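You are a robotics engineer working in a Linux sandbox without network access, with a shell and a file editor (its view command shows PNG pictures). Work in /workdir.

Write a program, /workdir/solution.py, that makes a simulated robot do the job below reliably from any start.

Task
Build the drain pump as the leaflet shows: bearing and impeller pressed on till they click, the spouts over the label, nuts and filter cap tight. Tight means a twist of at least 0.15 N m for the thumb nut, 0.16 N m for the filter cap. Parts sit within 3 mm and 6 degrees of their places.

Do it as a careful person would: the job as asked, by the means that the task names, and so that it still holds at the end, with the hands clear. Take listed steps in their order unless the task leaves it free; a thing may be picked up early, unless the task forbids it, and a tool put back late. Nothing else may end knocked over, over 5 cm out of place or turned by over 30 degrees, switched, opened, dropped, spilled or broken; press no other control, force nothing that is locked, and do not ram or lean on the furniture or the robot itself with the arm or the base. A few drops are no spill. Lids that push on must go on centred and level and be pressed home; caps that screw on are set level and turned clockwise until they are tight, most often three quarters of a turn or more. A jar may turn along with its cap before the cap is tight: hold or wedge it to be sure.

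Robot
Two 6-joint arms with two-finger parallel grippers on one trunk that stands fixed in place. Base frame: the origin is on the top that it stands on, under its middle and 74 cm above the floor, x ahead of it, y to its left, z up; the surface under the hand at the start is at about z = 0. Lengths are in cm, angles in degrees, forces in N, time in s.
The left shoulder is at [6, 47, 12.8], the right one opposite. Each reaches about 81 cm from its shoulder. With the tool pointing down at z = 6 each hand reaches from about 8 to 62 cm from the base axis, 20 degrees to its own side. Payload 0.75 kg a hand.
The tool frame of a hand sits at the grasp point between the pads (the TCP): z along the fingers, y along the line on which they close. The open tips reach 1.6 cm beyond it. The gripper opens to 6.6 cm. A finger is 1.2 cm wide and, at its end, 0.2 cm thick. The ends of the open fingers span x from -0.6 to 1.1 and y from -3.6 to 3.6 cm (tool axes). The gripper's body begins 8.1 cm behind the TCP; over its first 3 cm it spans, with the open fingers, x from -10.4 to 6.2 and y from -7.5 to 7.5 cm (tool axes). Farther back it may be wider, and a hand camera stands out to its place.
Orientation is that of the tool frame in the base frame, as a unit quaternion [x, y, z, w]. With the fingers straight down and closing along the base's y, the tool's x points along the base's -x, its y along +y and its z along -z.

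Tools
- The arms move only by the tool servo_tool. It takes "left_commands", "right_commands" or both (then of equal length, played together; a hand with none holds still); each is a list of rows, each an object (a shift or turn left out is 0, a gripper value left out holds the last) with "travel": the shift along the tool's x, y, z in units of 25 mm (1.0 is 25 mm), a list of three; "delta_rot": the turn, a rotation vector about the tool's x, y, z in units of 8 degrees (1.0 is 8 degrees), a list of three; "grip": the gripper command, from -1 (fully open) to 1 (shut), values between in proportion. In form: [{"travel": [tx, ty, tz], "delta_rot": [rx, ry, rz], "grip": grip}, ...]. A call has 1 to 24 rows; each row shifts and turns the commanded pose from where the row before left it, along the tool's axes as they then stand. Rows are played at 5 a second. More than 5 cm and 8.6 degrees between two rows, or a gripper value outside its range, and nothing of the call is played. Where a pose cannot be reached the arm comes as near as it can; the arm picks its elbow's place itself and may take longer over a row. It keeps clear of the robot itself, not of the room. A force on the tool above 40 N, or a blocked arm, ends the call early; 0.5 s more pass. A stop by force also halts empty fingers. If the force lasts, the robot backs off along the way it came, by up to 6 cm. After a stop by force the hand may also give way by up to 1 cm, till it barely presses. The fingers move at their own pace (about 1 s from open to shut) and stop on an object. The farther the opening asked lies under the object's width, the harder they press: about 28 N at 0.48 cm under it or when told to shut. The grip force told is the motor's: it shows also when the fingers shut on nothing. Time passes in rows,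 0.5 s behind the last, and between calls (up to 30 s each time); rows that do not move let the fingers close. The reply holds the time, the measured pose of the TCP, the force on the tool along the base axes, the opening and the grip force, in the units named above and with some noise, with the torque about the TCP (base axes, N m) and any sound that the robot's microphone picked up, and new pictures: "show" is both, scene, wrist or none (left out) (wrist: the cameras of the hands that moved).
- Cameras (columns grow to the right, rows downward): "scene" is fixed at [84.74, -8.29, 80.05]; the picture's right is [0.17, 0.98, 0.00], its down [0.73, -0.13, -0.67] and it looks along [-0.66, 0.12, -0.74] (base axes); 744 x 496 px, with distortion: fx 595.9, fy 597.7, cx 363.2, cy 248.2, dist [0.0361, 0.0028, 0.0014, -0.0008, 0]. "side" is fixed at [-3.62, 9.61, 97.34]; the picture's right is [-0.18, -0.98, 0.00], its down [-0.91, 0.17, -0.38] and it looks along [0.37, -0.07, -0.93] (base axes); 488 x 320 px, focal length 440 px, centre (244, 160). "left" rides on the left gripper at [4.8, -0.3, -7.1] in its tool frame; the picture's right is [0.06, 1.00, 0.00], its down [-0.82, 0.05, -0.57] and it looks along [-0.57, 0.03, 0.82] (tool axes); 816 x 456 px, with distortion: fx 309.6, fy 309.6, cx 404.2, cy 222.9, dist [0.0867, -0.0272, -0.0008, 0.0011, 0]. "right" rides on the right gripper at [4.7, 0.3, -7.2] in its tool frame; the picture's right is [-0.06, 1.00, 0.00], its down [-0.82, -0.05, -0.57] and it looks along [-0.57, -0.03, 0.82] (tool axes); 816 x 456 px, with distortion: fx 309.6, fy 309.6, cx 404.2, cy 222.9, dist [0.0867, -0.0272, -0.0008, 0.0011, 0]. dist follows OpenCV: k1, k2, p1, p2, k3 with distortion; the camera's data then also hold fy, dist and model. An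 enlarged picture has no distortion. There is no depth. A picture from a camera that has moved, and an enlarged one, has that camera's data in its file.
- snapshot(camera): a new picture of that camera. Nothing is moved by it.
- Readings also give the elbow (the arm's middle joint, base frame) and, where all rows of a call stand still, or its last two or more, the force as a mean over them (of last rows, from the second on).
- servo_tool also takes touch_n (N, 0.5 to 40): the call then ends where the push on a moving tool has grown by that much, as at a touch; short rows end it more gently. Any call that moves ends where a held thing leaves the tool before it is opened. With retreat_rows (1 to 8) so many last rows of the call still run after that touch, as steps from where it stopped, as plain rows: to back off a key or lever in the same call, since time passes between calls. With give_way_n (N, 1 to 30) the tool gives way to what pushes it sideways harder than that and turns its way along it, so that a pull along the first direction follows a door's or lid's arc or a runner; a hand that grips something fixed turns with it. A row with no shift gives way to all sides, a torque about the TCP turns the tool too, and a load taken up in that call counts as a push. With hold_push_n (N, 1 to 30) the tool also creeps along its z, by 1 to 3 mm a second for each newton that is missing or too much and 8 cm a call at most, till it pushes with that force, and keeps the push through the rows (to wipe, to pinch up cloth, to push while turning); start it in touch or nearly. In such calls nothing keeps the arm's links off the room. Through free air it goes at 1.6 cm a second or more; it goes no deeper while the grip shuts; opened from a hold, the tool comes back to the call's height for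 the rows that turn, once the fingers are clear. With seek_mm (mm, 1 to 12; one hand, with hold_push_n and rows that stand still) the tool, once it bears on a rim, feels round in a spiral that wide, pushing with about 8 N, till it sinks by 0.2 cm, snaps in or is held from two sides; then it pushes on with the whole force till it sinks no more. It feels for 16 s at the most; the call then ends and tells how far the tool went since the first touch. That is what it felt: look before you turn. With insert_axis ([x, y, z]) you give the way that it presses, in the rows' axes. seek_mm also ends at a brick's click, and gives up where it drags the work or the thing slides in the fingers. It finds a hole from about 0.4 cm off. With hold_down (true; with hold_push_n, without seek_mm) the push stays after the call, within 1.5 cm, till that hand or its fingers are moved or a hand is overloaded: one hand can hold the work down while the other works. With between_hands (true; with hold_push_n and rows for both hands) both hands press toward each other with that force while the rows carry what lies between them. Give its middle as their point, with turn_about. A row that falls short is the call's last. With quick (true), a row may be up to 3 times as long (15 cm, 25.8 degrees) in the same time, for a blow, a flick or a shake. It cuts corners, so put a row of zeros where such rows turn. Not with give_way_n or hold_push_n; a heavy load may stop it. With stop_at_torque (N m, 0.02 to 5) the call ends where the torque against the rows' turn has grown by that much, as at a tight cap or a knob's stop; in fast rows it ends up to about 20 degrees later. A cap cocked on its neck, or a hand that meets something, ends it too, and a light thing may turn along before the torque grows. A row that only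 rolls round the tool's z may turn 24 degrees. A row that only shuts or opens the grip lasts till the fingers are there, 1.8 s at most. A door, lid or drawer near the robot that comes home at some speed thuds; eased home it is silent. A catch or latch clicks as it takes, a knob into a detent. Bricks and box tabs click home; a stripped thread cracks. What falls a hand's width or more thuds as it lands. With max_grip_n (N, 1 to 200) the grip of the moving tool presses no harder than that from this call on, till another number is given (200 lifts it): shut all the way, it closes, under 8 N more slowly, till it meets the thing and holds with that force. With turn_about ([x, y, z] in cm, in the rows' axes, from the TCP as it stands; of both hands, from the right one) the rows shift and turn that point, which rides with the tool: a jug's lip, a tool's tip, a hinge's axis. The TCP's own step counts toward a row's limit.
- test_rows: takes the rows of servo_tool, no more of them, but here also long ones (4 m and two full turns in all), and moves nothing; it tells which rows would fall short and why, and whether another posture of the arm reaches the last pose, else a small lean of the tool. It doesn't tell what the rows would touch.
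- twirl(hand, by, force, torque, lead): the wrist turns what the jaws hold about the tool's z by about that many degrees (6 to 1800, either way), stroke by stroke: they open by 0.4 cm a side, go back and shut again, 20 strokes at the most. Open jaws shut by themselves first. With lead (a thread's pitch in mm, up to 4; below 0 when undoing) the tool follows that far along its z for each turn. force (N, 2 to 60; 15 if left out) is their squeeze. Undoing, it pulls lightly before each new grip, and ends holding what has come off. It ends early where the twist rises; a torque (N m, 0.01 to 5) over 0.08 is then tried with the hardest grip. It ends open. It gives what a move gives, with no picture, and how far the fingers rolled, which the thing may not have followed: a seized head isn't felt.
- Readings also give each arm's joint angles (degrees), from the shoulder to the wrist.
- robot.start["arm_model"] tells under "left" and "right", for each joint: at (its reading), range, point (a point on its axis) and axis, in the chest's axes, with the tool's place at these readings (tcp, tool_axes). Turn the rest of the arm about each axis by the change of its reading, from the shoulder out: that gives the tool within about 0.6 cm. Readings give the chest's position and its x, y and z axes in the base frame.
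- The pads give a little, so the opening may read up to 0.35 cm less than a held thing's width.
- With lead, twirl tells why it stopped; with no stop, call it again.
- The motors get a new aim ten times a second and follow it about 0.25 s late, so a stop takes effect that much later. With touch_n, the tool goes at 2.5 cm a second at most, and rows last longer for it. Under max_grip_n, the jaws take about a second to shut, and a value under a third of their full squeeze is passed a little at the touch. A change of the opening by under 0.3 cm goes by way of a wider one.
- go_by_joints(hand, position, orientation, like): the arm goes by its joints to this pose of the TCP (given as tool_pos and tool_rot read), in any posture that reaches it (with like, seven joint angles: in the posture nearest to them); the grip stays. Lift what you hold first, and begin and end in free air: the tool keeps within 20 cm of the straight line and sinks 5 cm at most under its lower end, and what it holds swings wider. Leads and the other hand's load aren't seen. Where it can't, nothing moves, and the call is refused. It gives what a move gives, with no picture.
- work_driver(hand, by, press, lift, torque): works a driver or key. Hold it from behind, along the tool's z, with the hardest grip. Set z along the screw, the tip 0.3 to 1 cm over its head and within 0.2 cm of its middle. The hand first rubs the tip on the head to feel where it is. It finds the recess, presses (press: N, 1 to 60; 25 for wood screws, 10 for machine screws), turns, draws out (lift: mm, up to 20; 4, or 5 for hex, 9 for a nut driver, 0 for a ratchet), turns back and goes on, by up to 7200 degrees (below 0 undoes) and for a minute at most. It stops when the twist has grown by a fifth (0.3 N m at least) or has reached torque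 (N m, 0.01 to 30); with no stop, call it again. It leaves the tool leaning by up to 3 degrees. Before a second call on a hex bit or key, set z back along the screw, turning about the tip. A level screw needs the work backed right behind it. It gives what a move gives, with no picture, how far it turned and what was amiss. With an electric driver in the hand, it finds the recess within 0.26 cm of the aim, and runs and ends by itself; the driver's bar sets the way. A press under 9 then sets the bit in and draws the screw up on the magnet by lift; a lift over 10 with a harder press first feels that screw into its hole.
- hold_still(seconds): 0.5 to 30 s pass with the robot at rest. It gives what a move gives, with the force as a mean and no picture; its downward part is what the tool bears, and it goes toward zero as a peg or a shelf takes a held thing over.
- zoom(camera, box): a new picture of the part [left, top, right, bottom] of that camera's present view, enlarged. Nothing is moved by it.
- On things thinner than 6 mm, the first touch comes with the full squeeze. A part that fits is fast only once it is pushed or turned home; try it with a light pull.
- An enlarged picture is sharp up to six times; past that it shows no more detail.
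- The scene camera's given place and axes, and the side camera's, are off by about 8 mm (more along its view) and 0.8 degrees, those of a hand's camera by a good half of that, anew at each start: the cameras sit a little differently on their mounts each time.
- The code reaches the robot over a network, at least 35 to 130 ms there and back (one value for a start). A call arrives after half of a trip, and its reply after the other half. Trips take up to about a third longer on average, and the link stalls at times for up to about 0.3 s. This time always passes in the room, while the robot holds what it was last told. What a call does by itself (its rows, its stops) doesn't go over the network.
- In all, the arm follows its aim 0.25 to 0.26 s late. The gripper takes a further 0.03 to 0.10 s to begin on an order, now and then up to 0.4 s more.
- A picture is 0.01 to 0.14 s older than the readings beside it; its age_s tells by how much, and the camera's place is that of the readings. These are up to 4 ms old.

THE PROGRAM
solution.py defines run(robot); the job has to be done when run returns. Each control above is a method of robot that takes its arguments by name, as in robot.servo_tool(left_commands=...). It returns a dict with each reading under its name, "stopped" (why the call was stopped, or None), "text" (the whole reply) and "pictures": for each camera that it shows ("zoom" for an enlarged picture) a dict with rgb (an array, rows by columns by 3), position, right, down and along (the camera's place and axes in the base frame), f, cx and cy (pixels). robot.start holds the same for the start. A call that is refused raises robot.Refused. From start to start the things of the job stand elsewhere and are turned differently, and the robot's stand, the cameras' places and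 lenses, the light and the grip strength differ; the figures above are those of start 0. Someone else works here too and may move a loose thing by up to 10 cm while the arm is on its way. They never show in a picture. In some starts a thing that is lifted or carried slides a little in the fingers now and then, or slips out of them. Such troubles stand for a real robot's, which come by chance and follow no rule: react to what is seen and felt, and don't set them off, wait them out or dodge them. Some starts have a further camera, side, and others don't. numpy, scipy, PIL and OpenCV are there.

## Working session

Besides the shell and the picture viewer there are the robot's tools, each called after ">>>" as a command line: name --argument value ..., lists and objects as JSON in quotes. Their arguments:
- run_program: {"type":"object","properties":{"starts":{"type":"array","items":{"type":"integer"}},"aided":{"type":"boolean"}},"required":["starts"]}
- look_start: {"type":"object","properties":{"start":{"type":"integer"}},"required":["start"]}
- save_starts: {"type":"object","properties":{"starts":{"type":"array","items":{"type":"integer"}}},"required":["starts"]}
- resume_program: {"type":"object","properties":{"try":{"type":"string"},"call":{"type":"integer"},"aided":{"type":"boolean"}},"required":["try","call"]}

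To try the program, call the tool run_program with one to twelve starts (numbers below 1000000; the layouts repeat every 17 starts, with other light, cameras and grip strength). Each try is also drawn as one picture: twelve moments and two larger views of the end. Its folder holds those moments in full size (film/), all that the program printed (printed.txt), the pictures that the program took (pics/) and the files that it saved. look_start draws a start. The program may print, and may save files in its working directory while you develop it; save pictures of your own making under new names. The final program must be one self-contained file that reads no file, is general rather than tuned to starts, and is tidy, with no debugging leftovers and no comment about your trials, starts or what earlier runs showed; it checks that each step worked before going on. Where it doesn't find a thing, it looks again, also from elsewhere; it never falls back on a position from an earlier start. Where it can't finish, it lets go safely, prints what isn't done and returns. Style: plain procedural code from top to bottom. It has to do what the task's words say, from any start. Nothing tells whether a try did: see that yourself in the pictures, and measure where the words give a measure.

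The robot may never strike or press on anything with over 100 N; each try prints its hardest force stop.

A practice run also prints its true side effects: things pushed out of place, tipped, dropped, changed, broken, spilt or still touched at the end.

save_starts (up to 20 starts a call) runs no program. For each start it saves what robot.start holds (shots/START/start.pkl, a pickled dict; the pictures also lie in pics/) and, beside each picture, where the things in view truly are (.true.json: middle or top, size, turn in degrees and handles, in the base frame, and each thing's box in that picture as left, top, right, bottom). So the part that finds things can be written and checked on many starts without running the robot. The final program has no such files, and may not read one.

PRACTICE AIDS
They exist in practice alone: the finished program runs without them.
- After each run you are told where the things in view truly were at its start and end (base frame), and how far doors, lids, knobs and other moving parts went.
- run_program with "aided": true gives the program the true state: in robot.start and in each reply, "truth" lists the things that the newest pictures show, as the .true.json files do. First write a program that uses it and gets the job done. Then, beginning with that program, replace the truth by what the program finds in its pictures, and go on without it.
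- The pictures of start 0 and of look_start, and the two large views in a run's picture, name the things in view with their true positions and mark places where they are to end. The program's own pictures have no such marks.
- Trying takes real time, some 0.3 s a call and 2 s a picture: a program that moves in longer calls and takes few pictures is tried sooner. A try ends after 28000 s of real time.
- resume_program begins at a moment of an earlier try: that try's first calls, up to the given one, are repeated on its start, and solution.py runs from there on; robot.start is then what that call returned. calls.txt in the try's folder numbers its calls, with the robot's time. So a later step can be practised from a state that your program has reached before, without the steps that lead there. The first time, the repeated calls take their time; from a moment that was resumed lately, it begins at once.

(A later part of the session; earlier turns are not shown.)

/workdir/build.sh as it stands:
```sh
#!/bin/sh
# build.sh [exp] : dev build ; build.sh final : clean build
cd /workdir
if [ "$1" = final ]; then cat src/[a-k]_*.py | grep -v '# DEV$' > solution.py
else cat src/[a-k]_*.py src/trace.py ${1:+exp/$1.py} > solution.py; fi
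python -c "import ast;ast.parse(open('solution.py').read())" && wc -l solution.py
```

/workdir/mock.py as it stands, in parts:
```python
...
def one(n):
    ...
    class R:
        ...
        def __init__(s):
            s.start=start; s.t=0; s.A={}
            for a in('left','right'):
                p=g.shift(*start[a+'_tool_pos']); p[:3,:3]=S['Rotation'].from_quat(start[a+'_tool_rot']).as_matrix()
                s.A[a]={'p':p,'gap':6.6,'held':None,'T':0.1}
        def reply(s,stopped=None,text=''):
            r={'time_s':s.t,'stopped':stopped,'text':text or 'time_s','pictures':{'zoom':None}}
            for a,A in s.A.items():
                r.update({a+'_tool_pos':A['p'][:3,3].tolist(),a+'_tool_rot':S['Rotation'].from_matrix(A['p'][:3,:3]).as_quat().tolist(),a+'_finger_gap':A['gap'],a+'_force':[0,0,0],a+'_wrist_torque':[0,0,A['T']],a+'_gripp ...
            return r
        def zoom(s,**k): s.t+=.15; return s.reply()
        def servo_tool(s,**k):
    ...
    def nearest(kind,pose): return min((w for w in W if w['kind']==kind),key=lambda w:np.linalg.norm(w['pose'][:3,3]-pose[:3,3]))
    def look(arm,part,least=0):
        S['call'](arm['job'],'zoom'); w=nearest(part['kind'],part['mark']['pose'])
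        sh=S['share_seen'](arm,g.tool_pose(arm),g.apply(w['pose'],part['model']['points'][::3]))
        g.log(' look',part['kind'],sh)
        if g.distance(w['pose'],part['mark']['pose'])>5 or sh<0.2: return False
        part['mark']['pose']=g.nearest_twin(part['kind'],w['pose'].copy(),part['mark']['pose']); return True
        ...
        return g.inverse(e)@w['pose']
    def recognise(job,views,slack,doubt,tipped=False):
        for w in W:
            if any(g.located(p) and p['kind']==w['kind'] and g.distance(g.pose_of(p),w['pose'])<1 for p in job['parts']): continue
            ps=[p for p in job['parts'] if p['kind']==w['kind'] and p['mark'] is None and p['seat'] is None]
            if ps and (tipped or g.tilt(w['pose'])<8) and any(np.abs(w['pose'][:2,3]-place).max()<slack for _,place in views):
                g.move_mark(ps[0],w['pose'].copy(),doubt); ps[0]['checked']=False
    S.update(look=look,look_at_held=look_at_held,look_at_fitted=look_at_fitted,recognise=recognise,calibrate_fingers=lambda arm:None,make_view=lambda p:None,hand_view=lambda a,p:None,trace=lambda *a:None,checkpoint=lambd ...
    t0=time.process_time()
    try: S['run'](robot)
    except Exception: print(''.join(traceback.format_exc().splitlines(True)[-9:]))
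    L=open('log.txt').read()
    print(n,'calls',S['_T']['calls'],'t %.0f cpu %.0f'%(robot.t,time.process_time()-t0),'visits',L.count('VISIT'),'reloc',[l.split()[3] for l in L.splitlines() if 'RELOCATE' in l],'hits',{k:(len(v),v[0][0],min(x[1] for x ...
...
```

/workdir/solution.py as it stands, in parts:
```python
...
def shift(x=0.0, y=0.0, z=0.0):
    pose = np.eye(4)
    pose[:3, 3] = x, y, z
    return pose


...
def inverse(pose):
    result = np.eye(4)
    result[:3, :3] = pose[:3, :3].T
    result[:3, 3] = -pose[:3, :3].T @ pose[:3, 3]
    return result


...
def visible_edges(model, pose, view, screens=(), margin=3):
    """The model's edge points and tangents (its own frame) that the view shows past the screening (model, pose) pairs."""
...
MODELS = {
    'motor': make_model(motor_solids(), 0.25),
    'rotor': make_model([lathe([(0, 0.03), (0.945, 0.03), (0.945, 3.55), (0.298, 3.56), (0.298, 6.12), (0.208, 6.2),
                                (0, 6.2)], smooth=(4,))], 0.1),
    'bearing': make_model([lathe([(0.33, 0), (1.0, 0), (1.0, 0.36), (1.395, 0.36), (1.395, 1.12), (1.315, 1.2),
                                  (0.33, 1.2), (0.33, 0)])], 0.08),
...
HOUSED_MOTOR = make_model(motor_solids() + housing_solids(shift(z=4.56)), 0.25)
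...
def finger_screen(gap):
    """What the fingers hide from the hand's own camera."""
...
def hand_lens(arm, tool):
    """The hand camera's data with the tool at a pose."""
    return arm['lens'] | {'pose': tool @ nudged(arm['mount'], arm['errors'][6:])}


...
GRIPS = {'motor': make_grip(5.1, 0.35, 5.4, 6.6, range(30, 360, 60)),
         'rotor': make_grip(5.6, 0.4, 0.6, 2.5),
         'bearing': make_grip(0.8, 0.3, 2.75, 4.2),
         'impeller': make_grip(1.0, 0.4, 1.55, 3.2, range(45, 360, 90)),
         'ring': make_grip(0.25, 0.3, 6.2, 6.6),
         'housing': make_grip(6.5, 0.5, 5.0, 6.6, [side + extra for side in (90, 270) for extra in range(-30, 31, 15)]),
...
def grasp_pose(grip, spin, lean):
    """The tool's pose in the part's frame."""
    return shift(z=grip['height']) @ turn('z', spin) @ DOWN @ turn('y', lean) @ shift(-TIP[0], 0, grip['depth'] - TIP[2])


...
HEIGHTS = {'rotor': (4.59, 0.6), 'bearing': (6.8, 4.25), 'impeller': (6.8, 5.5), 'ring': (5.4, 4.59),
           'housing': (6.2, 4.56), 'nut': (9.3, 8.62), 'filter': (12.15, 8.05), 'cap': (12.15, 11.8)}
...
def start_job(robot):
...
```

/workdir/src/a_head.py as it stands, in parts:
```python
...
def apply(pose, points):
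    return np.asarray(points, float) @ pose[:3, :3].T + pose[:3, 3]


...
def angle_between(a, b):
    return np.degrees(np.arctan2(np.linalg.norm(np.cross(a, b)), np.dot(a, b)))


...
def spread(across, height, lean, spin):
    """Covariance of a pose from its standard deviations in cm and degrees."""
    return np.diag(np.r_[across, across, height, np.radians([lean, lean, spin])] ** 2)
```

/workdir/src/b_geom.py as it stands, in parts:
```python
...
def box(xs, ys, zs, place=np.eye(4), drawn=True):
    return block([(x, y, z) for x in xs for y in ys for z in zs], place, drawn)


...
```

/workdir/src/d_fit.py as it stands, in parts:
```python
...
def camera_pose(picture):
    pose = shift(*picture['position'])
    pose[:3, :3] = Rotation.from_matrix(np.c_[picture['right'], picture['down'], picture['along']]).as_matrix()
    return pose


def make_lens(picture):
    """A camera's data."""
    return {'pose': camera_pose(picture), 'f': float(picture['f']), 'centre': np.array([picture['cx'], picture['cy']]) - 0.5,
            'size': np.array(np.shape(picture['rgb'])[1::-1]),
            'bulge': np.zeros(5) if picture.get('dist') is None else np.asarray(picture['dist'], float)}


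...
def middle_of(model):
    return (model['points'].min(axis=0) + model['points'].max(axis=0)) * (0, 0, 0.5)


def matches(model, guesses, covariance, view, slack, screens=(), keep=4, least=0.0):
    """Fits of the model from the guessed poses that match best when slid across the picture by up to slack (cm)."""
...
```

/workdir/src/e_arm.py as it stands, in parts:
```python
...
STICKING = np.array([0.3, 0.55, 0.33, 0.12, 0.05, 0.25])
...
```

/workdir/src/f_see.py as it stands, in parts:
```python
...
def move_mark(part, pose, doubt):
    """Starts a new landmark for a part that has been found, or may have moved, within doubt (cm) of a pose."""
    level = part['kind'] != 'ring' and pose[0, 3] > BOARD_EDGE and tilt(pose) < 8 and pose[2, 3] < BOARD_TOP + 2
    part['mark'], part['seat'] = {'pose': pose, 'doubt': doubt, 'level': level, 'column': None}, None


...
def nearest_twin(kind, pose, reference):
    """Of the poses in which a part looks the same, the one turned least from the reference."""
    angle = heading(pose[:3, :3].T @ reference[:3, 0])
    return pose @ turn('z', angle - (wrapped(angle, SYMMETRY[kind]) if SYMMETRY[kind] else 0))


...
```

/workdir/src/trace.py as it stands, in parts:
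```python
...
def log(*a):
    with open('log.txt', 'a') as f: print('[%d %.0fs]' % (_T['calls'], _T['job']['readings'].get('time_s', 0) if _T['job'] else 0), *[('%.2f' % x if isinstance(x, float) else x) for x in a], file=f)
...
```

```bash
cd /workdir && grep -v "^\[[0-9 s]*\]  look" /tmp/mock/7/log.txt | cut -c1-150 | head -75
```

```text
[13 9s] VISIT right [23.5  -2.35  4.14] [ 21.42 -14.17  18.24]
[17 13s] VISIT right [ 36.36 -24.3    4.5 ] [ 29.78 -26.7   18.35]
[20 15s] VISIT right [ 18.09 -35.78   3.18] [ 12.73 -40.28  17.95]
[23 19s] VISIT left [34.1  14.79  1.95] [28.1  25.18 17.58]
[27 21s] VISIT left [29.3  30.8   3.12] [22.72 33.19 17.94]
[31 26s] VISIT right [ 26.8  -42.6    1.76] [ 15.52 -46.71  17.53]
[32 26s] CHECKPOINT motor
[32 26s] SITE [23.  0.] 165.00 39 []
[32 26s] RELOCATE motor left 0.50 lean 0.00 tool tilt 0.00
[36 34s]    down [23.53 -2.43  5.65] left [23.53 -2.43  5.65] axis [-0. -0.] gap 6.60 gf 0 F [0, 0, 0] T [0, 0, 0.1] q [70.5 38.2 62.2 -0.  79.5 -5.5]
[37 35s]    shut left [23.53 -2.43  5.65] axis [-0. -0.] gap 5.30 gf 0 F [0, 0, 0] T [0, 0, 0.1] q [70.5 38.2 62.2 -0.  79.5 -5.5]
[42 40s]    set down left [23.    0.    0.77] axis [ 0. -0.] gap 5.30 gf 0 F [0, 0, 0] T [0, 0, 0.1] q [ 70.3  32.7  72.2   0.   75.1 -34.7]
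[45 44s] CHECKPOINT rotor
[45 44s] FIT rotor right
[50 53s]    down [ 24.9 -22.1   6.1] right [ 24.9 -22.1   6.1] axis [-0. -0.] gap 2.50 gf 0 F [0, 0, 0] T [0, 0, 0.1] q [ 52.8  -0.5 120.9   0.   59.6
[51 55s]    shut right [ 24.9 -22.1   6.1] axis [-0. -0.] gap 0.50 gf 0 F [0, 0, 0] T [0, 0, 0.1] q [ 52.8  -0.5 120.9   0.   59.6  -2.2]
[57 63s]    trimmed [23.    0.    5.49] right [23.03  0.08  6.17] axis [-0.05 -0.15] gap 0.50 gf 0 F [0, 0, 0] T [0, 0, 0.1] q [70.1 30.6 64.4  0.  84
[58 65s]    entered -1.10 right [23.   -0.    4.39] axis [ 0. -0.] gap 0.50 gf 0 F [0, 0, 0] T [0, 0, 0.1] q [70.1 31.1 67.1  0.  81.8 -4.9]
[59 67s]    pressed -0.50 right [23. -0.  1.] axis [0. 0.] gap 0.50 gf 0 F [0, 0, 0] T [0, 0, 0.1] q [70.1 32.5 71.3  0.  76.2 -4.9]
[64 71s] MISFIT rotor felt [-0.   0.  -0.5] seen (array([-0.,  0.,  0.]), np.float64(0.0))
[64 71s] CHECKPOINT bearing
[64 71s] FIT bearing left
[69 80s]    down [25.8 23.4  1.4] left [25.8 23.4  1.4] axis [-0.  0.] gap 4.20 gf 0 F [0, 0, 0] T [0, 0, 0.1] q [ 49.9   4.2 125.9  -0.   49.9  13.9]
[70 81s]    shut left [25.8 23.4  1.4] axis [-0.  0.] gap 2.65 gf 0 F [0, 0, 0] T [0, 0, 0.1] q [ 49.9   4.2 125.9  -0.   49.9  13.9]
[75 87s]    trimmed [23.   0.   7.7] left [23.   0.   8.3] axis [ 0. -0.] gap 2.65 gf 0 F [0, 0, 0] T [0, 0, 0.1] q [ 70.3  31.2  68.4   0.   80.4 -34
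[76 89s]    entered -1.10 left [23.   0.   6.6] axis [ 0. -0.] gap 2.65 gf 0 F [0, 0, 0] T [0, 0, 0.1] q [ 70.3  31.9  70.4   0.   77.6 -34.7]
[77 91s]    ! servo_tool None ['heard: snap']
[77 91s]    pressed -0.60 left [23.   -0.    4.55] axis [ 0. -0.] gap 2.65 gf 0 F [0, 0, 0] T [0, 0, 0.1] q [ 70.3  33.   72.6   0.   74.4 -34.7]
[82 95s] MISFIT bearing felt [-0.   0.  -0.6] seen (array([0., 0., 0.]), np.float64(0.0))
[82 95s] CHECKPOINT impeller
[82 95s] FIT impeller left
[86 102s]    down [18.1 24.1  1.5] left [18.1 24.1  1.5] axis [-0.  0.] gap 3.20 gf 0 F [0, 0, 0] T [0, 0, 0.1] q [ 62.5  -4.  136.   -0.   48.  -33.5
[87 103s]    shut left [18.1 24.1  1.5] axis [-0.  0.] gap 1.45 gf 0 F [0, 0, 0] T [0, 0, 0.1] q [ 62.5  -4.  136.   -0.   48.  -33.5]
[92 110s]    trimmed [23.   0.   7.7] left [23.   0.   8.3] axis [ 0. -0.] gap 1.45 gf 0 F [0, 0, 0] T [0, 0, 0.1] q [70.1 31.3 68.   0.  80.7 -4.9]
[93 112s]    entered -1.10 left [23.  -0.   6.6] axis [ 0. -0.] gap 1.45 gf 0 F [0, 0, 0] T [0, 0, 0.1] q [70.1 32.  70.1  0.  77.9 -4.9]
[94 114s]    ! servo_tool None ['heard: snap']
[94 114s]    pressed -0.60 left [23.   0.   5.8] axis [ 0. -0.] gap 1.45 gf 0 F [0, 0, 0] T [0, 0, 0.1] q [70.1 32.4 71.  -0.  76.6 -4.9]
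[99 118s] MISFIT impeller felt [ 0.  -0.  -0.6] seen (array([ 0., -0.,  0.]), np.float64(0.0))
[99 118s] CHECKPOINT ring
[99 118s] FIT ring left
[103 124s]    trimmed [34.1  14.8   2.13] left [34.2  14.69  2.84] axis [-0.16  0.18] gap 6.60 gf 0 F [0, 0, 0] T [0, 0, 0.1] q [48.9 21.7 96.3 -0.  6
[104 126s]    down [34.1  14.8   1.65] left [34.1  14.8   1.65] axis [ 0. -0.] gap 6.60 gf 0 F [0, 0, 0] T [0, 0, 0.1] q [48.9 22.6 97.3 -0.  60.1  2.
[105 127s]    shut left [34.1  14.8   1.65] axis [ 0. -0.] gap 6.10 gf 0 F [0, 0, 0] T [0, 0, 0.1] q [48.9 22.6 97.3 -0.  60.1  2.9]
[111 135s]    trimmed [23.   0.   6.3] left [23.02 -0.07  6.97] axis [-0.05  0.14] gap 6.10 gf 0 F [0, 0, 0] T [0, 0, 0.1] q [70.  32.1 70.5 -0.  77.2
[112 137s]    entered -1.10 left [23.  -0.   5.2] axis [ 0. -0.] gap 6.10 gf 0 F [0, 0, 0] T [0, 0, 0.1] q [70.  33.  72.4 -0.  74.5 25. ]
[113 138s]    pressed -0.79 left [23.  -0.   4.7] axis [ 0. -0.] gap 6.10 gf 0 F [0, 0, 0] T [0, 0, 0.1] q [70.  33.3 72.9 -0.  73.8 25. ]
[118 142s] MISFIT ring felt [-0.    0.   -0.79] seen (array([-0.,  0.,  0.]), np.float64(0.0))
[118 142s] CHECKPOINT housing
[118 142s] FIT housing right
[123 154s]    down [ 37.5 -24.3   6.9] right [ 37.5 -24.3   6.9] axis [-0. -0.] gap 6.60 gf 0 F [0, 0, 0] T [0, 0, 0.1] q [  36.2   10.9  104.1   -0. 
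[124 155s]    shut right [ 37.5 -24.3   6.9] axis [-0. -0.] gap 4.90 gf 0 F [0, 0, 0] T [0, 0, 0.1] q [  36.2   10.9  104.1   -0.    65.  -112.8]
[130 164s] LOSE motor [23.   0.   0.9]
[142 172s] VISIT left [23.01  0.09  4.14] [20.93 11.91 18.24]
[149 181s] LOSE motor [23.   0.   0.9]
[161 189s] VISIT left [23.01  0.09  4.14] [20.93 11.91 18.24]
[168 198s] LOSE motor [23.   0.   0.9]
[180 206s] VISIT left [23.01  0.09  4.14] [20.93 11.91 18.24]
[187 215s] LOSE motor [23.   0.   0.9]
[191 220s]    set down right [ 37.5  -30.     0.74] axis [-0. -0.] gap 4.90 gf 0 F [0, 0, 0] T [0, 0, 0.1] q [ 28.3   6.6 110.4  -0.   63.    8.3]
[205 228s] VISIT right [23.01  0.09  4.14] [ 20.93 -11.73  18.24]
[208 229s] FIT housing right
[212 234s]    down [ 37.5 -30.    6.9] right [ 37.5 -30.    6.9] axis [0. 0.] gap 6.60 gf 0 F [0, 0, 0] T [0, 0, 0.1] q [ 28.4   6.4 110.2   0.   63.3
[213 236s]    shut right [ 37.5 -30.    6.9] axis [0. 0.] gap 4.90 gf 0 F [0, 0, 0] T [0, 0, 0.1] q [ 28.4   6.4 110.2   0.   63.3  -6.6]
[218 242s] LOSE motor [23.   0.   0.9]
[230 250s] VISIT left [23.01  0.09  4.14] [20.93 11.91 18.24]
[237 259s] LOSE motor [23.   0.   0.9]
[249 268s] VISIT left [23.01  0.09  4.14] [20.93 11.91 18.24]
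[256 276s] LOSE motor [23.   0.   0.9]
[268 285s] VISIT left [23.01  0.09  4.14] [20.93 11.91 18.24]
[275 293s] LOSE motor [23.   0.   0.9]
[279 299s]    set down right [ 37.5  -30.     0.74] axis [0. 0.] gap 4.90 gf 0 F [0, 0, 0] T [0, 0, 0.1] q [ 28.4   6.6 110.4   0.   63.   -6.6]
[293 306s] VISIT right [23.01  0.09  4.14] [ 20.93 -11.73  18.24]
[296 307s] FIT housing right
[300 312s]    down [ 37.5 -30.    6.9] right [ 37.5 -30.    6.9] axis [0. 0.] gap 6.60 gf 0 F [0, 0, 0] T [0, 0, 0.1] q [ 28.4   6.4 110.2   0.   63.3
[301 314s]    shut right [ 37.5 -30.    6.9] axis [0. 0.] gap 4.90 gf 0 F [0, 0, 0] T [0, 0, 0.1] q [ 28.4   6.4 110.2   0.   63.3  -6.6]
```

```bash
cd /workdir && awk '/CHECKPOINT housing/{f=1} f' /tmp/mock/7/log.txt | cut -c1-150 | head -20; grep "look motor" /tmp/mock/7/log.txt | head -20 | tr '\n' ' '
```

```text
[118 142s] CHECKPOINT housing
[118 142s] FIT housing right
[121 151s]  look housing 0.94
[123 154s]    down [ 37.5 -24.3   6.9] right [ 37.5 -24.3   6.9] axis [-0. -0.] gap 6.60 gf 0 F [0, 0, 0] T [0, 0, 0.1] q [  36.2   10.9  104.1   -0. 
[124 155s]    shut right [ 37.5 -24.3   6.9] axis [-0. -0.] gap 4.90 gf 0 F [0, 0, 0] T [0, 0, 0.1] q [  36.2   10.9  104.1   -0.    65.  -112.8]
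[129 164s]  look motor 0.18
[130 164s]  look motor 0.18
[130 164s] LOSE motor [23.   0.   0.9]
[142 172s] VISIT left [23.01  0.09  4.14] [20.93 11.91 18.24]
[143 172s]  look motor 1.00
[144 173s]  look collar 1.00
[148 181s]  look motor 0.18
[149 181s]  look motor 0.18
[149 181s] LOSE motor [23.   0.   0.9]
[161 189s] VISIT left [23.01  0.09  4.14] [20.93 11.91 18.24]
[162 190s]  look motor 1.00
[163 190s]  look collar 1.00
[167 198s]  look motor 0.18
[168 198s]  look motor 0.18
[168 198s] LOSE motor [23.   0.   0.9]
[14 9s]  look motor 1.00 [34 31s]  look motor 0.86 [45 44s]  look motor 0.86 [55 61s]  look motor 0.67 [63 71s]  look motor 0.79 [74 86s]  look motor 0.61 [81 95s]  look motor 0.84 [91 109s]  look motor 0.59 [98 118s]  look motor 0.84 [109 133s]  look motor 0.62 [117 142s]  look motor 0.79 [129 164s]  look motor 0.18 [130 164s]  look motor 0.18 [143 172s]  look motor 1.00 [148 181s]  look motor 0.18 [149 181s]  look motor 0.18 [162 190s]  look motor 1.00 [167 198s]  look motor 0.18 [168 198s]  look motor 0.18 [181 207s]  look motor 1.00 
```

```bash
cd /workdir && ls runs; grep -n -i -A14 "CHECKPOINT housing" runs/008_start7/log.txt runs/008_start7/printed.txt runs/007_start7/printed.txt runs/007_start7/log.txt 2>/dev/null | cut -c1-220 | head -50
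```

```text
002_start0
003_start0
003_start3
004_start24
004_start7
005_start0
005_start15
005_start7
005_start8
006_start0
007_start12
007_start7
008_start7
009_start7
010_start7
011_start7
012_start7
013_start7
014_start7
015_start18
015_start19
015_start20
015_start21
015_start22
015_start23
015_start25
015_start26
015_start30
015_start31
015_start32
015_start33
016_start0
016_start7
runs/008_start7/printed.txt:36:[143 197s] CHECKPOINT housing real 250 cpu 1
runs/008_start7/printed.txt-37-[143 197s] PICK nut right 165 0.50
runs/008_start7/printed.txt-38-[145 203s]  #048 nut s=0.73 n=299 [ 36.44 -14.98   1.02] tilt 0.2 d [0.34 0.02 0.12 0.02 0.24 0.  ]
runs/008_start7/printed.txt-39-[147 204s]  #049 nut s=0.72 n=295 [ 36.47 -14.96   0.99] tilt 0.5 d [-0.   -0.01  0.09 -0.48 -0.17  0.88]
runs/008_start7/printed.txt-40-[147 204s]    TRUTH thumb nut [26.8, -42.6, 1.7] -94.00 0 [0.9, 2.5]
runs/008_start7/printed.txt-41-[147 204s]    TRUTH thumb nut [40.6, 3.8, 1.7] -9.00 0 [0.9, 2.5]
runs/008_start7/printed.txt-42-[147 204s]    TRUTH thumb nut [36.1, -15.0, 1.7] -113.00 0 [0.9, 2.5]
runs/008_start7/printed.txt-43-[149 206s] [ 36.32 -15.19   1.52] trim 0.03
runs/008_start7/printed.txt-44-[150 208s]    down right [ 36.43 -15.16   1.61] axis [0.95 1.14] gap 3.57 gf 0.10 F [-5.4, -7.0, 0.2] T [0.1, -0.04, -0.01] q [46.4 25.8 92.2 -0.1 63.5 -7.2]
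runs/008_start7/printed.txt-45-[151 209s]    shut right [ 36.44 -15.13   1.62] axis [0.95 1.14] gap 2.09 gf 28.80 F [-4.0, -5.5, -0.4] T [-0.07, 0.01, 0.01] q [46.4 25.8 92.1 -0.1 63.6 -7.2]
runs/008_start7/printed.txt-46-[153 211s]  #050 held nut s=0.71 n=262 [ 36.35 -15.09   3.75] tilt 0.6 d [-0.   -0.08  0.09 -0.06  0.21  0.  ]
runs/008_start7/printed.txt-47-[153 211s] hold [ 0.16  0.02  0.02 -0.03 -1.3  -0.31]
runs/008_start7/printed.txt-48-[153 211s]    lifted right [ 36.34 -15.09   3.78] axis [0.53 0.21] gap 2.09 gf 29.30 F [-1.1, -0.6, -6.4] T [0.04, -0.13, -0.02] q [46.4 23.4 90.2  0.  68.2 -7.3]
runs/008_start7/printed.txt-49-[153 211s]    TRUTH thumb nut [26.8, -42.6, 1.7] -94.00 0 [0.9, 2.5]
runs/008_start7/printed.txt-50-[153 211s]    TRUTH thumb nut [40.6, 3.8, 1.7] -9.00 0 [0.9, 2.5]
--
runs/007_start7/printed.txt:169:[142 188s] CHECKPOINT housing real 436 cpu 11
runs/007_start7/printed.txt-170-[142 188s] PICK nut right 165 0.50
runs/007_start7/printed.txt-171-[144 194s]  #046 nut s=0.75 n=291 [ 36.34 -15.08   1.35] tilt 0.3 d [ 0.24 -0.08  0.45  0.27  0.22 -0.02]
runs/007_start7/printed.txt-172-[146 195s]  #047 nut s=0.73 n=287 [ 36.42 -15.07   1.21] tilt 0.1 d [-0.03 -0.05  0.16 -0.02  0.07 -0.1 ]
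runs/007_start7/printed.txt-173-[146 195s]    TRUTH thumb nut [26.8, -42.6, 1.7] -94.00 0 [0.9, 2.5]
runs/007_start7/printed.txt-174-[146 195s]    TRUTH thumb nut [40.6, 3.8, 1.7] -9.00 0 [0.9, 2.5]
runs/007_start7/printed.txt-175-[146 195s]    TRUTH thumb nut [36.1, -15.0, 1.7] -113.00 0 [0.9, 2.5]
runs/007_start7/printed.txt-176-[150 199s] [ 36.2  -15.28   1.81] trim 0.08
runs/007_start7/printed.txt-177-[151 201s]    down right [ 36.34 -15.28   2.04] axis [0.77 0.95] gap 3.57 gf 0.10 F [-7.0, -5.7, -0.2] T [0.06, -0.09, -0.03] q [46.3 25.  92.6 -0.1 63.7 -1.3]
runs/007_start7/printed.txt-178-[152 202s]    down right [ 36.35 -15.27   1.9 ] axis [0.98 1.05] gap 3.57 gf 0.00 F [-6.8, -7.3, 0.1] T [0.03, -0.09, -0.03] q [46.3 25.3 92.4 -0.  63.8 -1.2]
runs/007_start7/printed.txt-179-[153 203s]    shut right [ 36.35 -15.26   1.88] axis [1.04 1.2 ] gap 2.09 gf 28.80 F [-6.9, -6.1, 1.1] T [-0.06, -0.02, -0.06] q [46.3 25.4 92.3 -0.1 63.9 -1.2]
runs/007_start7/printed.txt-180-[155 205s]  #048 held nut s=0.69 n=272 [ 36.33 -15.17   3.85] tilt 0.7 d [ 0.04 -0.04 -0.01  0.25  0.26 -0.02]
runs/007_start7/printed.txt-181-[155 205s] hold [ 0.09  0.03  0.07 -0.5  -1.59  2.8 ]
runs/007_start7/printed.txt-182-[155 205s]    lifted right [ 36.3  -15.19   3.87] axis [ 0.68 -0.27] gap 2.09 gf 29.40 F [-1.3, 0.0, -5.6] T [0.04, -0.12, -0.06] q [46.3 23.1 90.4  0.2 68.4 -1.4]
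runs/007_start7/printed.txt-183-[155 205s]    TRUTH thumb nut [26.8, -42.6, 1.7] -94.00 0 [0.9, 2.5]
```

```bash
cd /workdir && head -35 runs/008_start7/printed.txt | cut -c1-170 | grep -v TRUTH; grep -n "motor s=\|housing" runs/007_start7/printed.txt | cut -c1-150 | tail -14
```

```text
[136 183s]     right [23.55 -2.34  7.15] axis [0.15 0.68] gap 4.87 gf 28.20 F [-3.3, -8.2, 3.7] T [0.35, -0.27, 0.08] q [ 66.9  24.6  71.3   3.   83.7 110.9]
[137 192s]    ! servo_tool stopped in row 3 (right hand): it sank and bears again, or is held from two sides; the commanded pose is now the measured one ['the right tool 
[137 192s] time_s: 192.1
left_tool_pos: [31.13, 44.27, 22.19]
left_tool_rot: [-0.008, 1.0, -0.027, -0.012]
left_force: [0.0, -1.2, -1.0]
left_mean force: [0.12, -0.6, -0.64]
left_wrist_torque: [0.02, -0.02, 0.03]
left_finger_gap: 6.61
left_gripper_force: 0.0
left_joint angles: [3.7, -19.4, 0.0, 111.2, 3.2, 89.3, 4.5]
left_elbow: [1.7, 47.3, 43.09]
right_tool_pos: [23.98, -3.45, 12.77]
right_tool_rot: [0.345, 0.938, -0.013, -0.025]
right_force: [1.8, 3.8, 2.6]
right_mean force: [0.06, -0.59, 9.5]
right_wrist_torque: [-0.08, -0.03, 0.01]
right_finger_gap: 4.87
right_gripper_force: 28.3
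right_joint angles: [66.4, 25.0, 0.0, 74.2, 2.8, 82.5, 106.4]
right_elbow: [13.2, -30.49, 37.51]
right joints allow a turn about the tool's z of: [60.0, -280.0]
the right tool went since the first touch: [0.17, -0.75, -1.61]
chest position: [0.0, -0.0, 12.8]
chest axes: [[1.0, 0.0, 0.0], [0.0, 1.0, 0.0], [0.0, 0.0, 1.0]]
stopped in row 3 (right hand): it sank and bears again, or is held from two sides; the commanded pose is now the measured one
[137 192s]    seek right [23.58 -3.04  5.47] axis [1.18 1.25] gap 4.87 gf 28.30 F [1.8, 3.8, 2.6] T [-0.08, -0.03, 0.01] q [ 66.1  24.7  74.4   3.7  81.4 109.7]
[138 192s]  #046 housing
[139 193s]    seated right [23.55 -3.07  5.28] axis [1.09 1.03] gap 4.87 gf 28.90 F [-0.5, -0.6, 12.0] T [0.31, -0.25, -0.04] q [ 66.2  24.5  75.2   3.8  80.7 109.3]
[140 194s] seat [0.36 0.62 4.39]
[143 197s]  #047 housing left
141:[122 165s]    TRUTH pump housing [37.4, -24.3, 4.7] -91.00 0 [0.9, 8.5]
145:[126 169s]  #040 held housing s=0.70 n=408 [ 37.77 -24.33   3.67] tilt 0.0 d [ 0.06 -0.1   0.01  0.2  -0.28 -0.63]
148:[126 169s]    TRUTH pump housing [37.4, -24.4, 7.5] -91.00 0 [3.7, 11.3]
149:[126 169s] INSERT housing 0 1.05
150:[128 175s]  #041 motor s=0.73 n=131 [23.77 -2.4   0.78] tilt 0.3 d [-0.02 -0.05 -0.11 -0.12 -0.25  0.02]
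151:[129 175s]  #042 held housing s=0.75 n=408 [23.47 -2.36  8.63] tilt 0.8 d [ 0.    0.   -0.    0.05  0.02 -0.01]
156:[135 181s]  #043 housing
158:[135 181s]    TRUTH pump housing [23.4, -2.3, 11.5] -166.00 0 [7.6, 15.4]
161:[138 185s]  #044 housing
163:[138 185s]    TRUTH pump housing [23.3, -2.2, 11.0] -167.00 0 [7.2, 14.8]
166:[142 188s]  #045 housing left
168:[142 188s]    TRUTH pump housing [23.3, -2.2, 11.0] -167.00 0 [7.2, 14.8]
169:[142 188s] CHECKPOINT housing real 436 cpu 11
187:[157 209s]  #049 motor s=0.55 n=529 [23.7  -2.36  0.77] tilt 0.4 d [-0.07  0.01 -0.11 -0.34 -0.12 -0.07]
```

```bash
cd /workdir && cat > t14.py <<'EOF'
import pickle
exec(open('solution.py').read())
start=pickle.load(open('shots/7/start.pkl','rb'))
class R: pass
r=R(); r.start=start
job=start_job(r); arm=job['arms'][0]
for kind,model in (('housing',MODELS['motor']),('cap',HOUSED_MOTOR),('filter',HOUSED_MOTOR)):
  G=GRIPS[kind]
  for spin in list(G['turns'])[:10:1 if kind=='housing' else 3]:
    out=[]
    for off in ((0,0,2),(0,0,4.5),(-1.5,0,4.5),(-3,0,4.5),(0,4,4.5),(0,7,4.5)):
        grasp=grasp_pose(G,spin,0); tool=shift(z=HEIGHTS[kind][0]+off[2])@grasp@shift(*off[:2])
        v=hand_lens(arm,tool)
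        p,_=visible_edges(model,shift(),v,[(finger_screen(G['width']),tool),(MODELS[kind],tool@inverse(grasp))])
        out.append(len(p))
    print(kind,spin,out)
EOF
python t14.py
```

```text
housing 60 [140, 134, 109, 58, 204, 288]
housing 75 [169, 173, 151, 95, 220, 334]
housing 90 [163, 195, 145, 54, 214, 416]
housing 105 [154, 159, 141, 91, 229, 407]
housing 120 [124, 110, 95, 53, 266, 446]
housing 240 [169, 172, 235, 215, 213, 457]
housing 255 [119, 110, 182, 216, 330, 483]
housing 270 [103, 77, 134, 250, 348, 480]
housing 285 [133, 135, 198, 205, 340, 482]
housing 300 [179, 194, 246, 207, 341, 414]
cap 0 [345, 360, 308, 240, 349, 472]
cap 45 [276, 299, 266, 259, 328, 425]
cap 90 [302, 328, 255, 174, 363, 447]
cap 135 [273, 279, 266, 255, 291, 435]
filter 0 [462, 469, 390, 343, 539, 651]
```

```bash
cd /workdir && sed -i 's/or sh<0.2: return False/or sh<0.08: return False/' mock.py && (timeout 570 python mock.py 7 0 1 2 3 4 5 6 > /tmp/m1.txt 2>&1 & timeout 570 python mock.py 8 9 10 11 12 13 14 15 16 > /tmp/m2.txt 2>&1; wait; cat /tmp/m1.txt /tmp/m2.txt | cut -c1-330)
```

```text
7 calls 318 t 521 cpu 14 visits 6 reloc ['motor'] hits {('motor', None): (2, 115, -0.1)}
0 calls 332 t 540 cpu 15 visits 5 reloc ['cap', 'motor'] hits {('motor', None): (2, 129, -0.1)}
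1 calls 332 t 537 cpu 15 visits 6 reloc ['nut', 'motor'] hits {}
2 calls 320 t 520 cpu 14 visits 7 reloc ['motor'] hits {}
3 calls 336 t 538 cpu 14 visits 6 reloc ['filter', 'motor'] hits {('motor', None): (2, 133, -0.1)}
4 calls 332 t 549 cpu 17 visits 5 reloc ['nut', 'motor'] hits {}
5 calls 370 t 583 cpu 13 visits 7 reloc ['housing', 'motor', 'bearing'] hits {('motor', None): (2, 167, -0.1)}
6 calls 382 t 602 cpu 14 visits 8 reloc ['housing', 'motor', 'impeller', 'filter'] hits {('motor', None): (2, 164, -0.1)}
8 calls 399 t 607 cpu 16 visits 17 reloc ['motor', 'impeller', 'nut'] hits {('motor', None): (2, 183, -0.1)}
9 calls 350 t 568 cpu 17 visits 6 reloc ['nut', 'motor', 'impeller'] hits {('motor', None): (2, 145, -0.1)}
10 calls 332 t 534 cpu 14 visits 4 reloc ['motor', 'nut'] hits {('housing', None): (2, 220, -0.2)}
11 calls 333 t 545 cpu 15 visits 5 reloc ['bearing', 'motor'] hits {}
12 calls 362 t 571 cpu 17 visits 5 reloc ['housing', 'nut', 'motor', 'bearing'] hits {}
Stopped because there is no way to take the filter. Not done: filter, cap.
13 calls 293 t 452 cpu 16 visits 6 reloc ['nut', 'motor'] hits {('motor', None): (2, 146, -0.1)}
14 calls 404 t 616 cpu 14 visits 13 reloc ['cap', 'motor', 'housing', 'filter'] hits {('motor', None): (2, 175, -0.1)}
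15 calls 334 t 534 cpu 10 visits 5 reloc ['impeller', 'motor'] hits {}
16 calls 353 t 568 cpu 14 visits 6 reloc ['motor', 'rotor'] hits {}
```

>>> run_program --starts '[7,0,1,2]' --aided true

```text
start 7: the program crashed; ended at 29 s after 23 calls; force stops 0; side effects: none; picture: runs/017_start7/film.png
truly, at the start (base frame, cm): pump motor middle [23.8, -3.5, 5.6], turned -166.0 degrees; magnet rotor middle [24.9, -22.1, 4.0], turned -50.0 degrees; seal ring middle [34.1, 14.8, 2.0], turned -91.0 degrees; pump housing middle [37.4, -24.3, 4.7], turned -91.0 degrees; fluff filter middle [29.3, 30.8, 3.5], turned 5.0 degrees; brass bearing middle [25.8, 23.4, 1.5], turned 54.0 degrees; impeller middle [18.1, 24.1, 1.7], turned 129.0 degrees; thumb nut middle [26.8, -42.6, 1.7], turned -94.0 degrees; thumb nut middle [40.6, 3.8, 1.7], turned -9.0 degrees; thumb nut middle [36.1, -15.0, 1.7], turned -113.0 degrees; filter cap middle [18.1, -35.8, 2.9], turned 109.0 degrees; drain pump kit board middle [42.3, -3.8, 0.9], turned -91.0 degrees; leaflet middle [59.4, -4.1, 14.2], turned -91.0 degrees
truly, at the end (base frame, cm): pump motor middle [23.8, -3.5, 5.6], turned -166.0 degrees; magnet rotor middle [24.9, -22.1, 4.0], turned -50.0 degrees; seal ring middle [34.1, 14.8, 2.0], turned -91.0 degrees; pump housing middle [37.4, -24.3, 4.7], turned -91.0 degrees; fluff filter middle [29.3, 30.8, 3.5], turned 5.0 degrees; brass bearing middle [25.8, 23.4, 1.5], turned 54.0 degrees; impeller middle [18.1, 24.1, 1.7], turned 129.0 degrees; thumb nut middle [26.8, -42.6, 1.7], turned -94.0 degrees; thumb nut middle [40.6, 3.8, 1.7], turned -9.0 degrees; thumb nut middle [36.1, -15.0, 1.7], turned -113.0 degrees; filter cap middle [18.1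, -35.8, 2.9], turned 109.0 degrees; drain pump kit board middle [42.3, -3.8, 0.9], turned -91.0 degrees; leaflet middle [59.4, -4.1, 14.2], turned -91.0 degrees
Traceback (most recent call last):
  File "solution.py", line 1644, in run
    survey(job)
    ~~~~~~^^^^^
  File "solution.py", line 1586, in survey
    find(job, [part for part in job['parts'] if part['kind'] != 'collar'])
    ~~~~^^^^^^^^^^^^^^^^^^^^^^^^^^^^^^^^^^^^^^^^^^^^^^^^^^^^^^^^^^^^^^^^^^
  File "solution.py", line 1118, in find
    check_finds(job)
    ~~~~~~~~~~~^^^^^
  File "solution.py", line 1108, in check_finds
    other['checked'] |= look(arm, other, SURE.get(other['kind'], 0.55))
                        ~~~~^^^^^^^^^^^^^^^^^^^^^^^^^^^^^^^^^^^^^^^^^^^
  File "solution.py", line 884, in look
    note_sighting(arm, view, part['mark'], fit)
    ~~~~~~~~~~~~~^^^^^^^^^^^^^^^^^^^^^^^^^^^^^^
  File "solution.py", line 772, in note_sighting
    large = mark is None or mark['kind'] in ('motor', 'housing')
                            ~~~~^^^^^^^^
KeyError: 'kind'

start 0: the program crashed; ended at 30 s after 23 calls; force stops 0; side effects: none; picture: runs/017_start0/film.png
truly, at the start (base frame, cm): pump motor middle [27.2, 5.6, 5.6], turned 97.0 degrees; magnet rotor middle [27.6, 18.1, 4.0], turned -60.0 degrees; seal ring middle [34.3, 19.2, 2.0], turned -89.0 degrees; pump housing middle [40.6, -14.3, 4.7], turned -84.0 degrees; fluff filter middle [16.7, 34.2, 3.5], turned 163.0 degrees; brass bearing middle [34.7, 26.0, 1.5], turned 25.0 degrees; impeller middle [41.0, 19.5, 1.7], turned 29.0 degrees; thumb nut middle [22.3, -32.2, 1.7], turned 97.0 degrees; thumb nut middle [37.9, -3.2, 1.7], turned 132.0 degrees; thumb nut middle [16.9, -24.1, 1.7], turned 46.0 degrees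; filter cap middle [24.1, -7.9, 2.9], turned -147.0 degrees; drain pump kit board middle [43.1, 0.8, 0.9], turned -89.0 degrees; leaflet middle [60.2, 1.1, 14.2], turned -89.0 degrees
truly, at the end (base frame, cm): pump motor middle [27.2, 5.6, 5.6], turned 97.0 degrees; magnet rotor middle [27.6, 18.1, 4.0], turned -60.0 degrees; seal ring middle [34.3, 19.2, 2.0], turned -89.0 degrees; pump housing middle [40.6, -14.3, 4.7], turned -84.0 degrees; fluff filter middle [16.7, 34.2, 3.5], turned 163.0 degrees; brass bearing middle [34.7, 26.0, 1.5], turned 25.0 degrees; impeller middle [41.0, 19.5, 1.7], turned 29.0 degrees; thumb nut middle [22.3, -32.2, 1.7], turned 97.0 degrees; thumb nut middle [37.9, -3.2, 1.7], turned 132.0 degrees; thumb nut middle [16.9, -24.1, 1.7], turned 46.0 degrees; filter cap middle [24.1, -7.9, 2.9], turned -147.0 degrees; drain pump kit board middle [43.1, 0.8, 0.9], turned -89.0 degrees; leaflet middle [60.2, 1.1, 14.2], turned -89.0 degrees
Traceback (most recent call last):
  File "solution.py", line 1644, in run
    survey(job)
    ~~~~~~^^^^^
  File "solution.py", line 1586, in survey
    find(job, [part for part in job['parts'] if part['kind'] != 'collar'])
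    ~~~~^^^^^^^^^^^^^^^^^^^^^^^^^^^^^^^^^^^^^^^^^^^^^^^^^^^^^^^^^^^^^^^^^^
  File "solution.py", line 1118, in find
    check_finds(job)
    ~~~~~~~~~~~^^^^^
  File "solution.py", line 1108, in check_finds
    other['checked'] |= look(arm, other, SURE.get(other['kind'], 0.55))
                        ~~~~^^^^^^^^^^^^^^^^^^^^^^^^^^^^^^^^^^^^^^^^^^^
  File "solution.py", line 884, in look
    note_sighting(arm, view, part['mark'], fit)
    ~~~~~~~~~~~~~^^^^^^^^^^^^^^^^^^^^^^^^^^^^^^
  File "solution.py", line 772, in note_sighting
    large = mark is None or mark['kind'] in ('motor', 'housing')
                            ~~~~^^^^^^^^
KeyError: 'kind'

start 1: the program crashed; ended at 28 s after 23 calls; force stops 0; side effects: none; picture: runs/017_start1/film.png
truly, at the start (base frame, cm): pump motor middle [38.3, 6.5, 5.6], turned 145.0 degrees; magnet rotor middle [16.1, -1.7, 4.0], turned 35.0 degrees; seal ring middle [32.4, 21.6, 2.0], turned -89.0 degrees; pump housing middle [41.6, -28.7, 4.7], turned -73.0 degrees; fluff filter middle [40.3, 19.7, 3.5], turned -120.0 degrees; brass bearing middle [24.3, 11.4, 1.5], turned -61.0 degrees; impeller middle [25.2, 40.2, 1.7], turned -139.0 degrees; thumb nut middle [14.9, -17.4, 1.7], turned 71.0 degrees; thumb nut middle [18.5, 3.7, 1.7], turned -100.0 degrees; thumb nut middle [38.2, -8.7, 1.7], turned -124.0 degrees; filter cap middle [24.4, -32.3, 2.9], turned -105.0 degrees; drain pump kit board middle [41.2, 3.2, 0.9], turned -89.0 degrees; leaflet middle [58.3, 3.6, 14.2], turned -89.0 degrees
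truly, at the end (base frame, cm): pump motor middle [38.3, 6.5, 5.6], turned 145.0 degrees; magnet rotor middle [16.1, -1.7, 4.0], turned 35.0 degrees; seal ring middle [32.4, 21.6, 2.0], turned -89.0 degrees; pump housing middle [41.6, -28.7, 4.7], turned -73.0 degrees; fluff filter middle [40.3, 19.7, 3.5], turned -120.0 degrees; brass bearing middle [24.3, 11.4, 1.5], turned -61.0 degrees; impeller middle [25.2, 40.2, 1.7], turned -139.0 degrees; thumb nut middle [14.9, -17.4, 1.7], turned 71.0 degrees; thumb nut middle [18.5, 3.7, 1.7], turned -100.0 degrees; thumb nut middle [38.2, -8.7, 1.7], turned -124.0 degrees; filter cap middle [24.4, -32.3, 2.9], turned -105.0 degrees; drain pump kit board middle [41.2, 3.2, 0.9], turned -89.0 degrees; leaflet middle [58.3, 3.6, 14.2], turned -89.0 degrees
Traceback (most recent call last):
  File "solution.py", line 1644, in run
    survey(job)
    ~~~~~~^^^^^
  File "solution.py", line 1586, in survey
    find(job, [part for part in job['parts'] if part['kind'] != 'collar'])
    ~~~~^^^^^^^^^^^^^^^^^^^^^^^^^^^^^^^^^^^^^^^^^^^^^^^^^^^^^^^^^^^^^^^^^^
  File "solution.py", line 1118, in find
    check_finds(job)
    ~~~~~~~~~~~^^^^^
  File "solution.py", line 1108, in check_finds
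    other['checked'] |= look(arm, other, SURE.get(other['kind'], 0.55))
                        ~~~~^^^^^^^^^^^^^^^^^^^^^^^^^^^^^^^^^^^^^^^^^^^
  File "solution.py", line 884, in look
    note_sighting(arm, view, part['mark'], fit)
    ~~~~~~~~~~~~~^^^^^^^^^^^^^^^^^^^^^^^^^^^^^^
  File "solution.py", line 772, in note_sighting
    large = mark is None or mark['kind'] in ('motor', 'housing')
                            ~~~~^^^^^^^^
KeyError: 'kind'

start 2: the program crashed; ended at 24 s after 23 calls; force stops 0; side effects: none; picture: runs/017_start2/film.png
truly, at the start (base frame, cm): pump motor middle [18.3, -0.6, 5.6], turned -109.0 degrees; magnet rotor middle [40.4, 17.0, 4.0], turned 112.0 degrees; seal ring middle [33.2, 16.1, 2.0], turned -90.0 degrees; pump housing middle [36.8, -22.9, 4.7], turned -90.0 degrees; fluff filter middle [43.6, 25.3, 3.5], turned 160.0 degrees; brass bearing middle [15.6, 18.5, 1.5], turned 149.0 degrees; impeller middle [35.6, 8.9, 1.7], turned 113.0 degrees; thumb nut middle [18.9, 13.8, 1.7], turned -91.0 degrees; thumb nut middle [41.0, -3.4, 1.7], turned -147.0 degrees; thumb nut middle [35.1, -35.3, 1.7], turned -126.0 degrees; filter cap middle [16.6, -26.4, 2.9], turned -179.0 degrees; drain pump kit board middle [41.5, -2.5, 0.9], turned -90.0 degrees; leaflet middle [58.6, -2.6, 14.2], turned -90.0 degrees
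truly, at the end (base frame, cm): pump motor middle [18.3, -0.6, 5.6], turned -109.0 degrees; magnet rotor middle [40.4, 17.0, 4.0], turned 112.0 degrees; seal ring middle [33.2, 16.1, 2.0], turned -90.0 degrees; pump housing middle [36.8, -22.9, 4.7], turned -90.0 degrees; fluff filter middle [43.6, 25.3, 3.5], turned 160.0 degrees; brass bearing middle [15.6, 18.5, 1.5], turned 149.0 degrees; impeller middle [35.6, 8.9, 1.7], turned 113.0 degrees; thumb nut middle [18.9, 13.8, 1.7], turned -91.0 degrees; thumb nut middle [41.0, -3.4, 1.7], turned -147.0 degrees; thumb nut middle [35.1, -35.3, 1.7], turned -126.0 degrees; filter cap middle [16.6, -26.4, 2.9], turned -179.0 degrees; drain pump kit board middle [41.5, -2.5, 0.9], turned -90.0 degrees
Traceback (most recent call last):
  File "solution.py", line 1644, in run
    survey(job)
    ~~~~~~^^^^^
  File "solution.py", line 1586, in survey
    find(job, [part for part in job['parts'] if part['kind'] != 'collar'])
    ~~~~^^^^^^^^^^^^^^^^^^^^^^^^^^^^^^^^^^^^^^^^^^^^^^^^^^^^^^^^^^^^^^^^^^
  File "solution.py", line 1118, in find
    check_finds(job)
    ~~~~~~~~~~~^^^^^
  File "solution.py", line 1108, in check_finds
    other['checked'] |= look(arm, other, SURE.get(other['kind'], 0.55))
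                        ~~~~^^^^^^^^^^^^^^^^^^^^^^^^^^^^^^^^^^^^^^^^^^^
  File "solution.py", line 884, in look
    note_sighting(arm, view, part['mark'], fit)
    ~~~~~~~~~~~~~^^^^^^^^^^^^^^^^^^^^^^^^^^^^^^
  File "solution.py", line 772, in note_sighting
    large = mark is None or mark['kind'] in ('motor', 'housing')
                            ~~~~^^^^^^^^
KeyError: 'kind'
```

```bash
cd /workdir && python - <<'EOF'
s=open('src/f_see.py').read()
s=s.replace("{'pose': pose, 'doubt': doubt, 'level': level, 'column': None}, None","{'kind': part['kind'], 'pose': pose, 'doubt': doubt, 'level': level, 'column': None}, None")
open('src/f_see.py','w').write(s)
m=open('mock.py').read()
a=m.index("    def look(arm,part,least=0):"); b=m.index("    t0=time.process_time()")
m=m[:a]+'''    def matches(model,guesses,covariance,view,slack,screens=(),keep=4,least=0):
        np.linalg.inv(covariance)
        kinds=[k for k,v in S['MODELS'].items() if v is model] or (['motor'] if model is S['HOUSED_MOTOR'] else [])
        info=np.linalg.inv(g.spread(.02,.02,.2,.2))
        if not kinds: return [{'pose':guesses[0],'information':info,'score':.8,'count':200}]
        out=[]; mid=g.middle_of(model)
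        for w in W:
            if w['kind']==kinds[0] and any(np.linalg.norm(g.apply(w['pose'],mid)-g.apply(q,mid))<slack*1.25+.5 and g.angle_between(q[:3,2],w['pose'][:3,2])<16 for q in guesses):
                if slack==.7 and w['pose'][2,3]<guesses[0][2,3]: w['pose'][2,3]=guesses[0][2,3]
                if slack==.7 and w['kind']=='housing':
                    for o in W: o['buried']=o['kind'] in('rotor','bearing','impeller','ring')
                c=len(g.visible_edges(model,w['pose'],view,[*view['screens'],*screens])[0])
                g.log(' look',kinds[0],c)
                out.append({'pose':g.nearest_twin(kinds[0],w['pose'].copy(),guesses[0]),'information':info,'score':.7,'count':c})
        return out
    S.update(matches=matches,has_colour=lambda *a:True,make_view=lambda p:g.make_lens(p)|{'screens':[]},trace=lambda *a:None,checkpoint=lambda job,name,*e:g.log('CHECKPOINT',name),STICKING=np.zeros(6))
'''+m[b:]
m=m.replace("        def zoom(s,**k): s.t+=.15; return s.reply()","""        def zoom(s,camera,box):
            s.t+=.15; r=s.reply(); p=dict(start['pictures'][camera]); h,w=p['rgb'].shape[:2]; json.dumps(box)
            assert 0<=box[0]<box[2]<=w and 0<=box[1]<box[3]<=h,box
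            z=w/(box[2]-box[0]); p.update(f=p['f']*z,cx=(p['cx']-box[0])*z,cy=(p['cy']-box[1])*z,dist=None)
            if camera in s.A:
                c=s.A[camera]['p']@s.A[camera]['mount']; p.update(position=c[:3,3],right=c[:3,0],down=c[:3,1],along=c[:3,2])
            r['pictures']={'zoom':p}; return r""")
m=m.replace("'held':None,'T':0.1}","'held':None,'T':0.1,'mount':g.inverse(p)@g.camera_pose(start['pictures'][a])}")
open('mock.py','w').write(m)
EOF
./build.sh; (timeout 570 python mock.py 7 5 > /tmp/m1.txt 2>&1 & timeout 570 python mock.py 8 14 > /tmp/m2.txt 2>&1; wait; cat /tmp/m1.txt /tmp/m2.txt | cut -c1-330)
```

```text
1727 solution.py
7 calls 340 t 532 cpu 14 visits 6 reloc ['motor'] hits {('motor', None): (2, 137, -0.1)}
5 calls 398 t 592 cpu 18 visits 7 reloc ['housing', 'motor', 'bearing'] hits {('motor', None): (2, 195, -0.1)}
8 calls 398 t 584 cpu 14 visits 10 reloc ['motor', 'impeller', 'nut'] hits {('motor', None): (2, 181, -0.1)}
14 calls 403 t 607 cpu 23 visits 8 reloc ['cap', 'motor', 'housing', 'filter'] hits {('motor', None): (2, 174, -0.1)}
```

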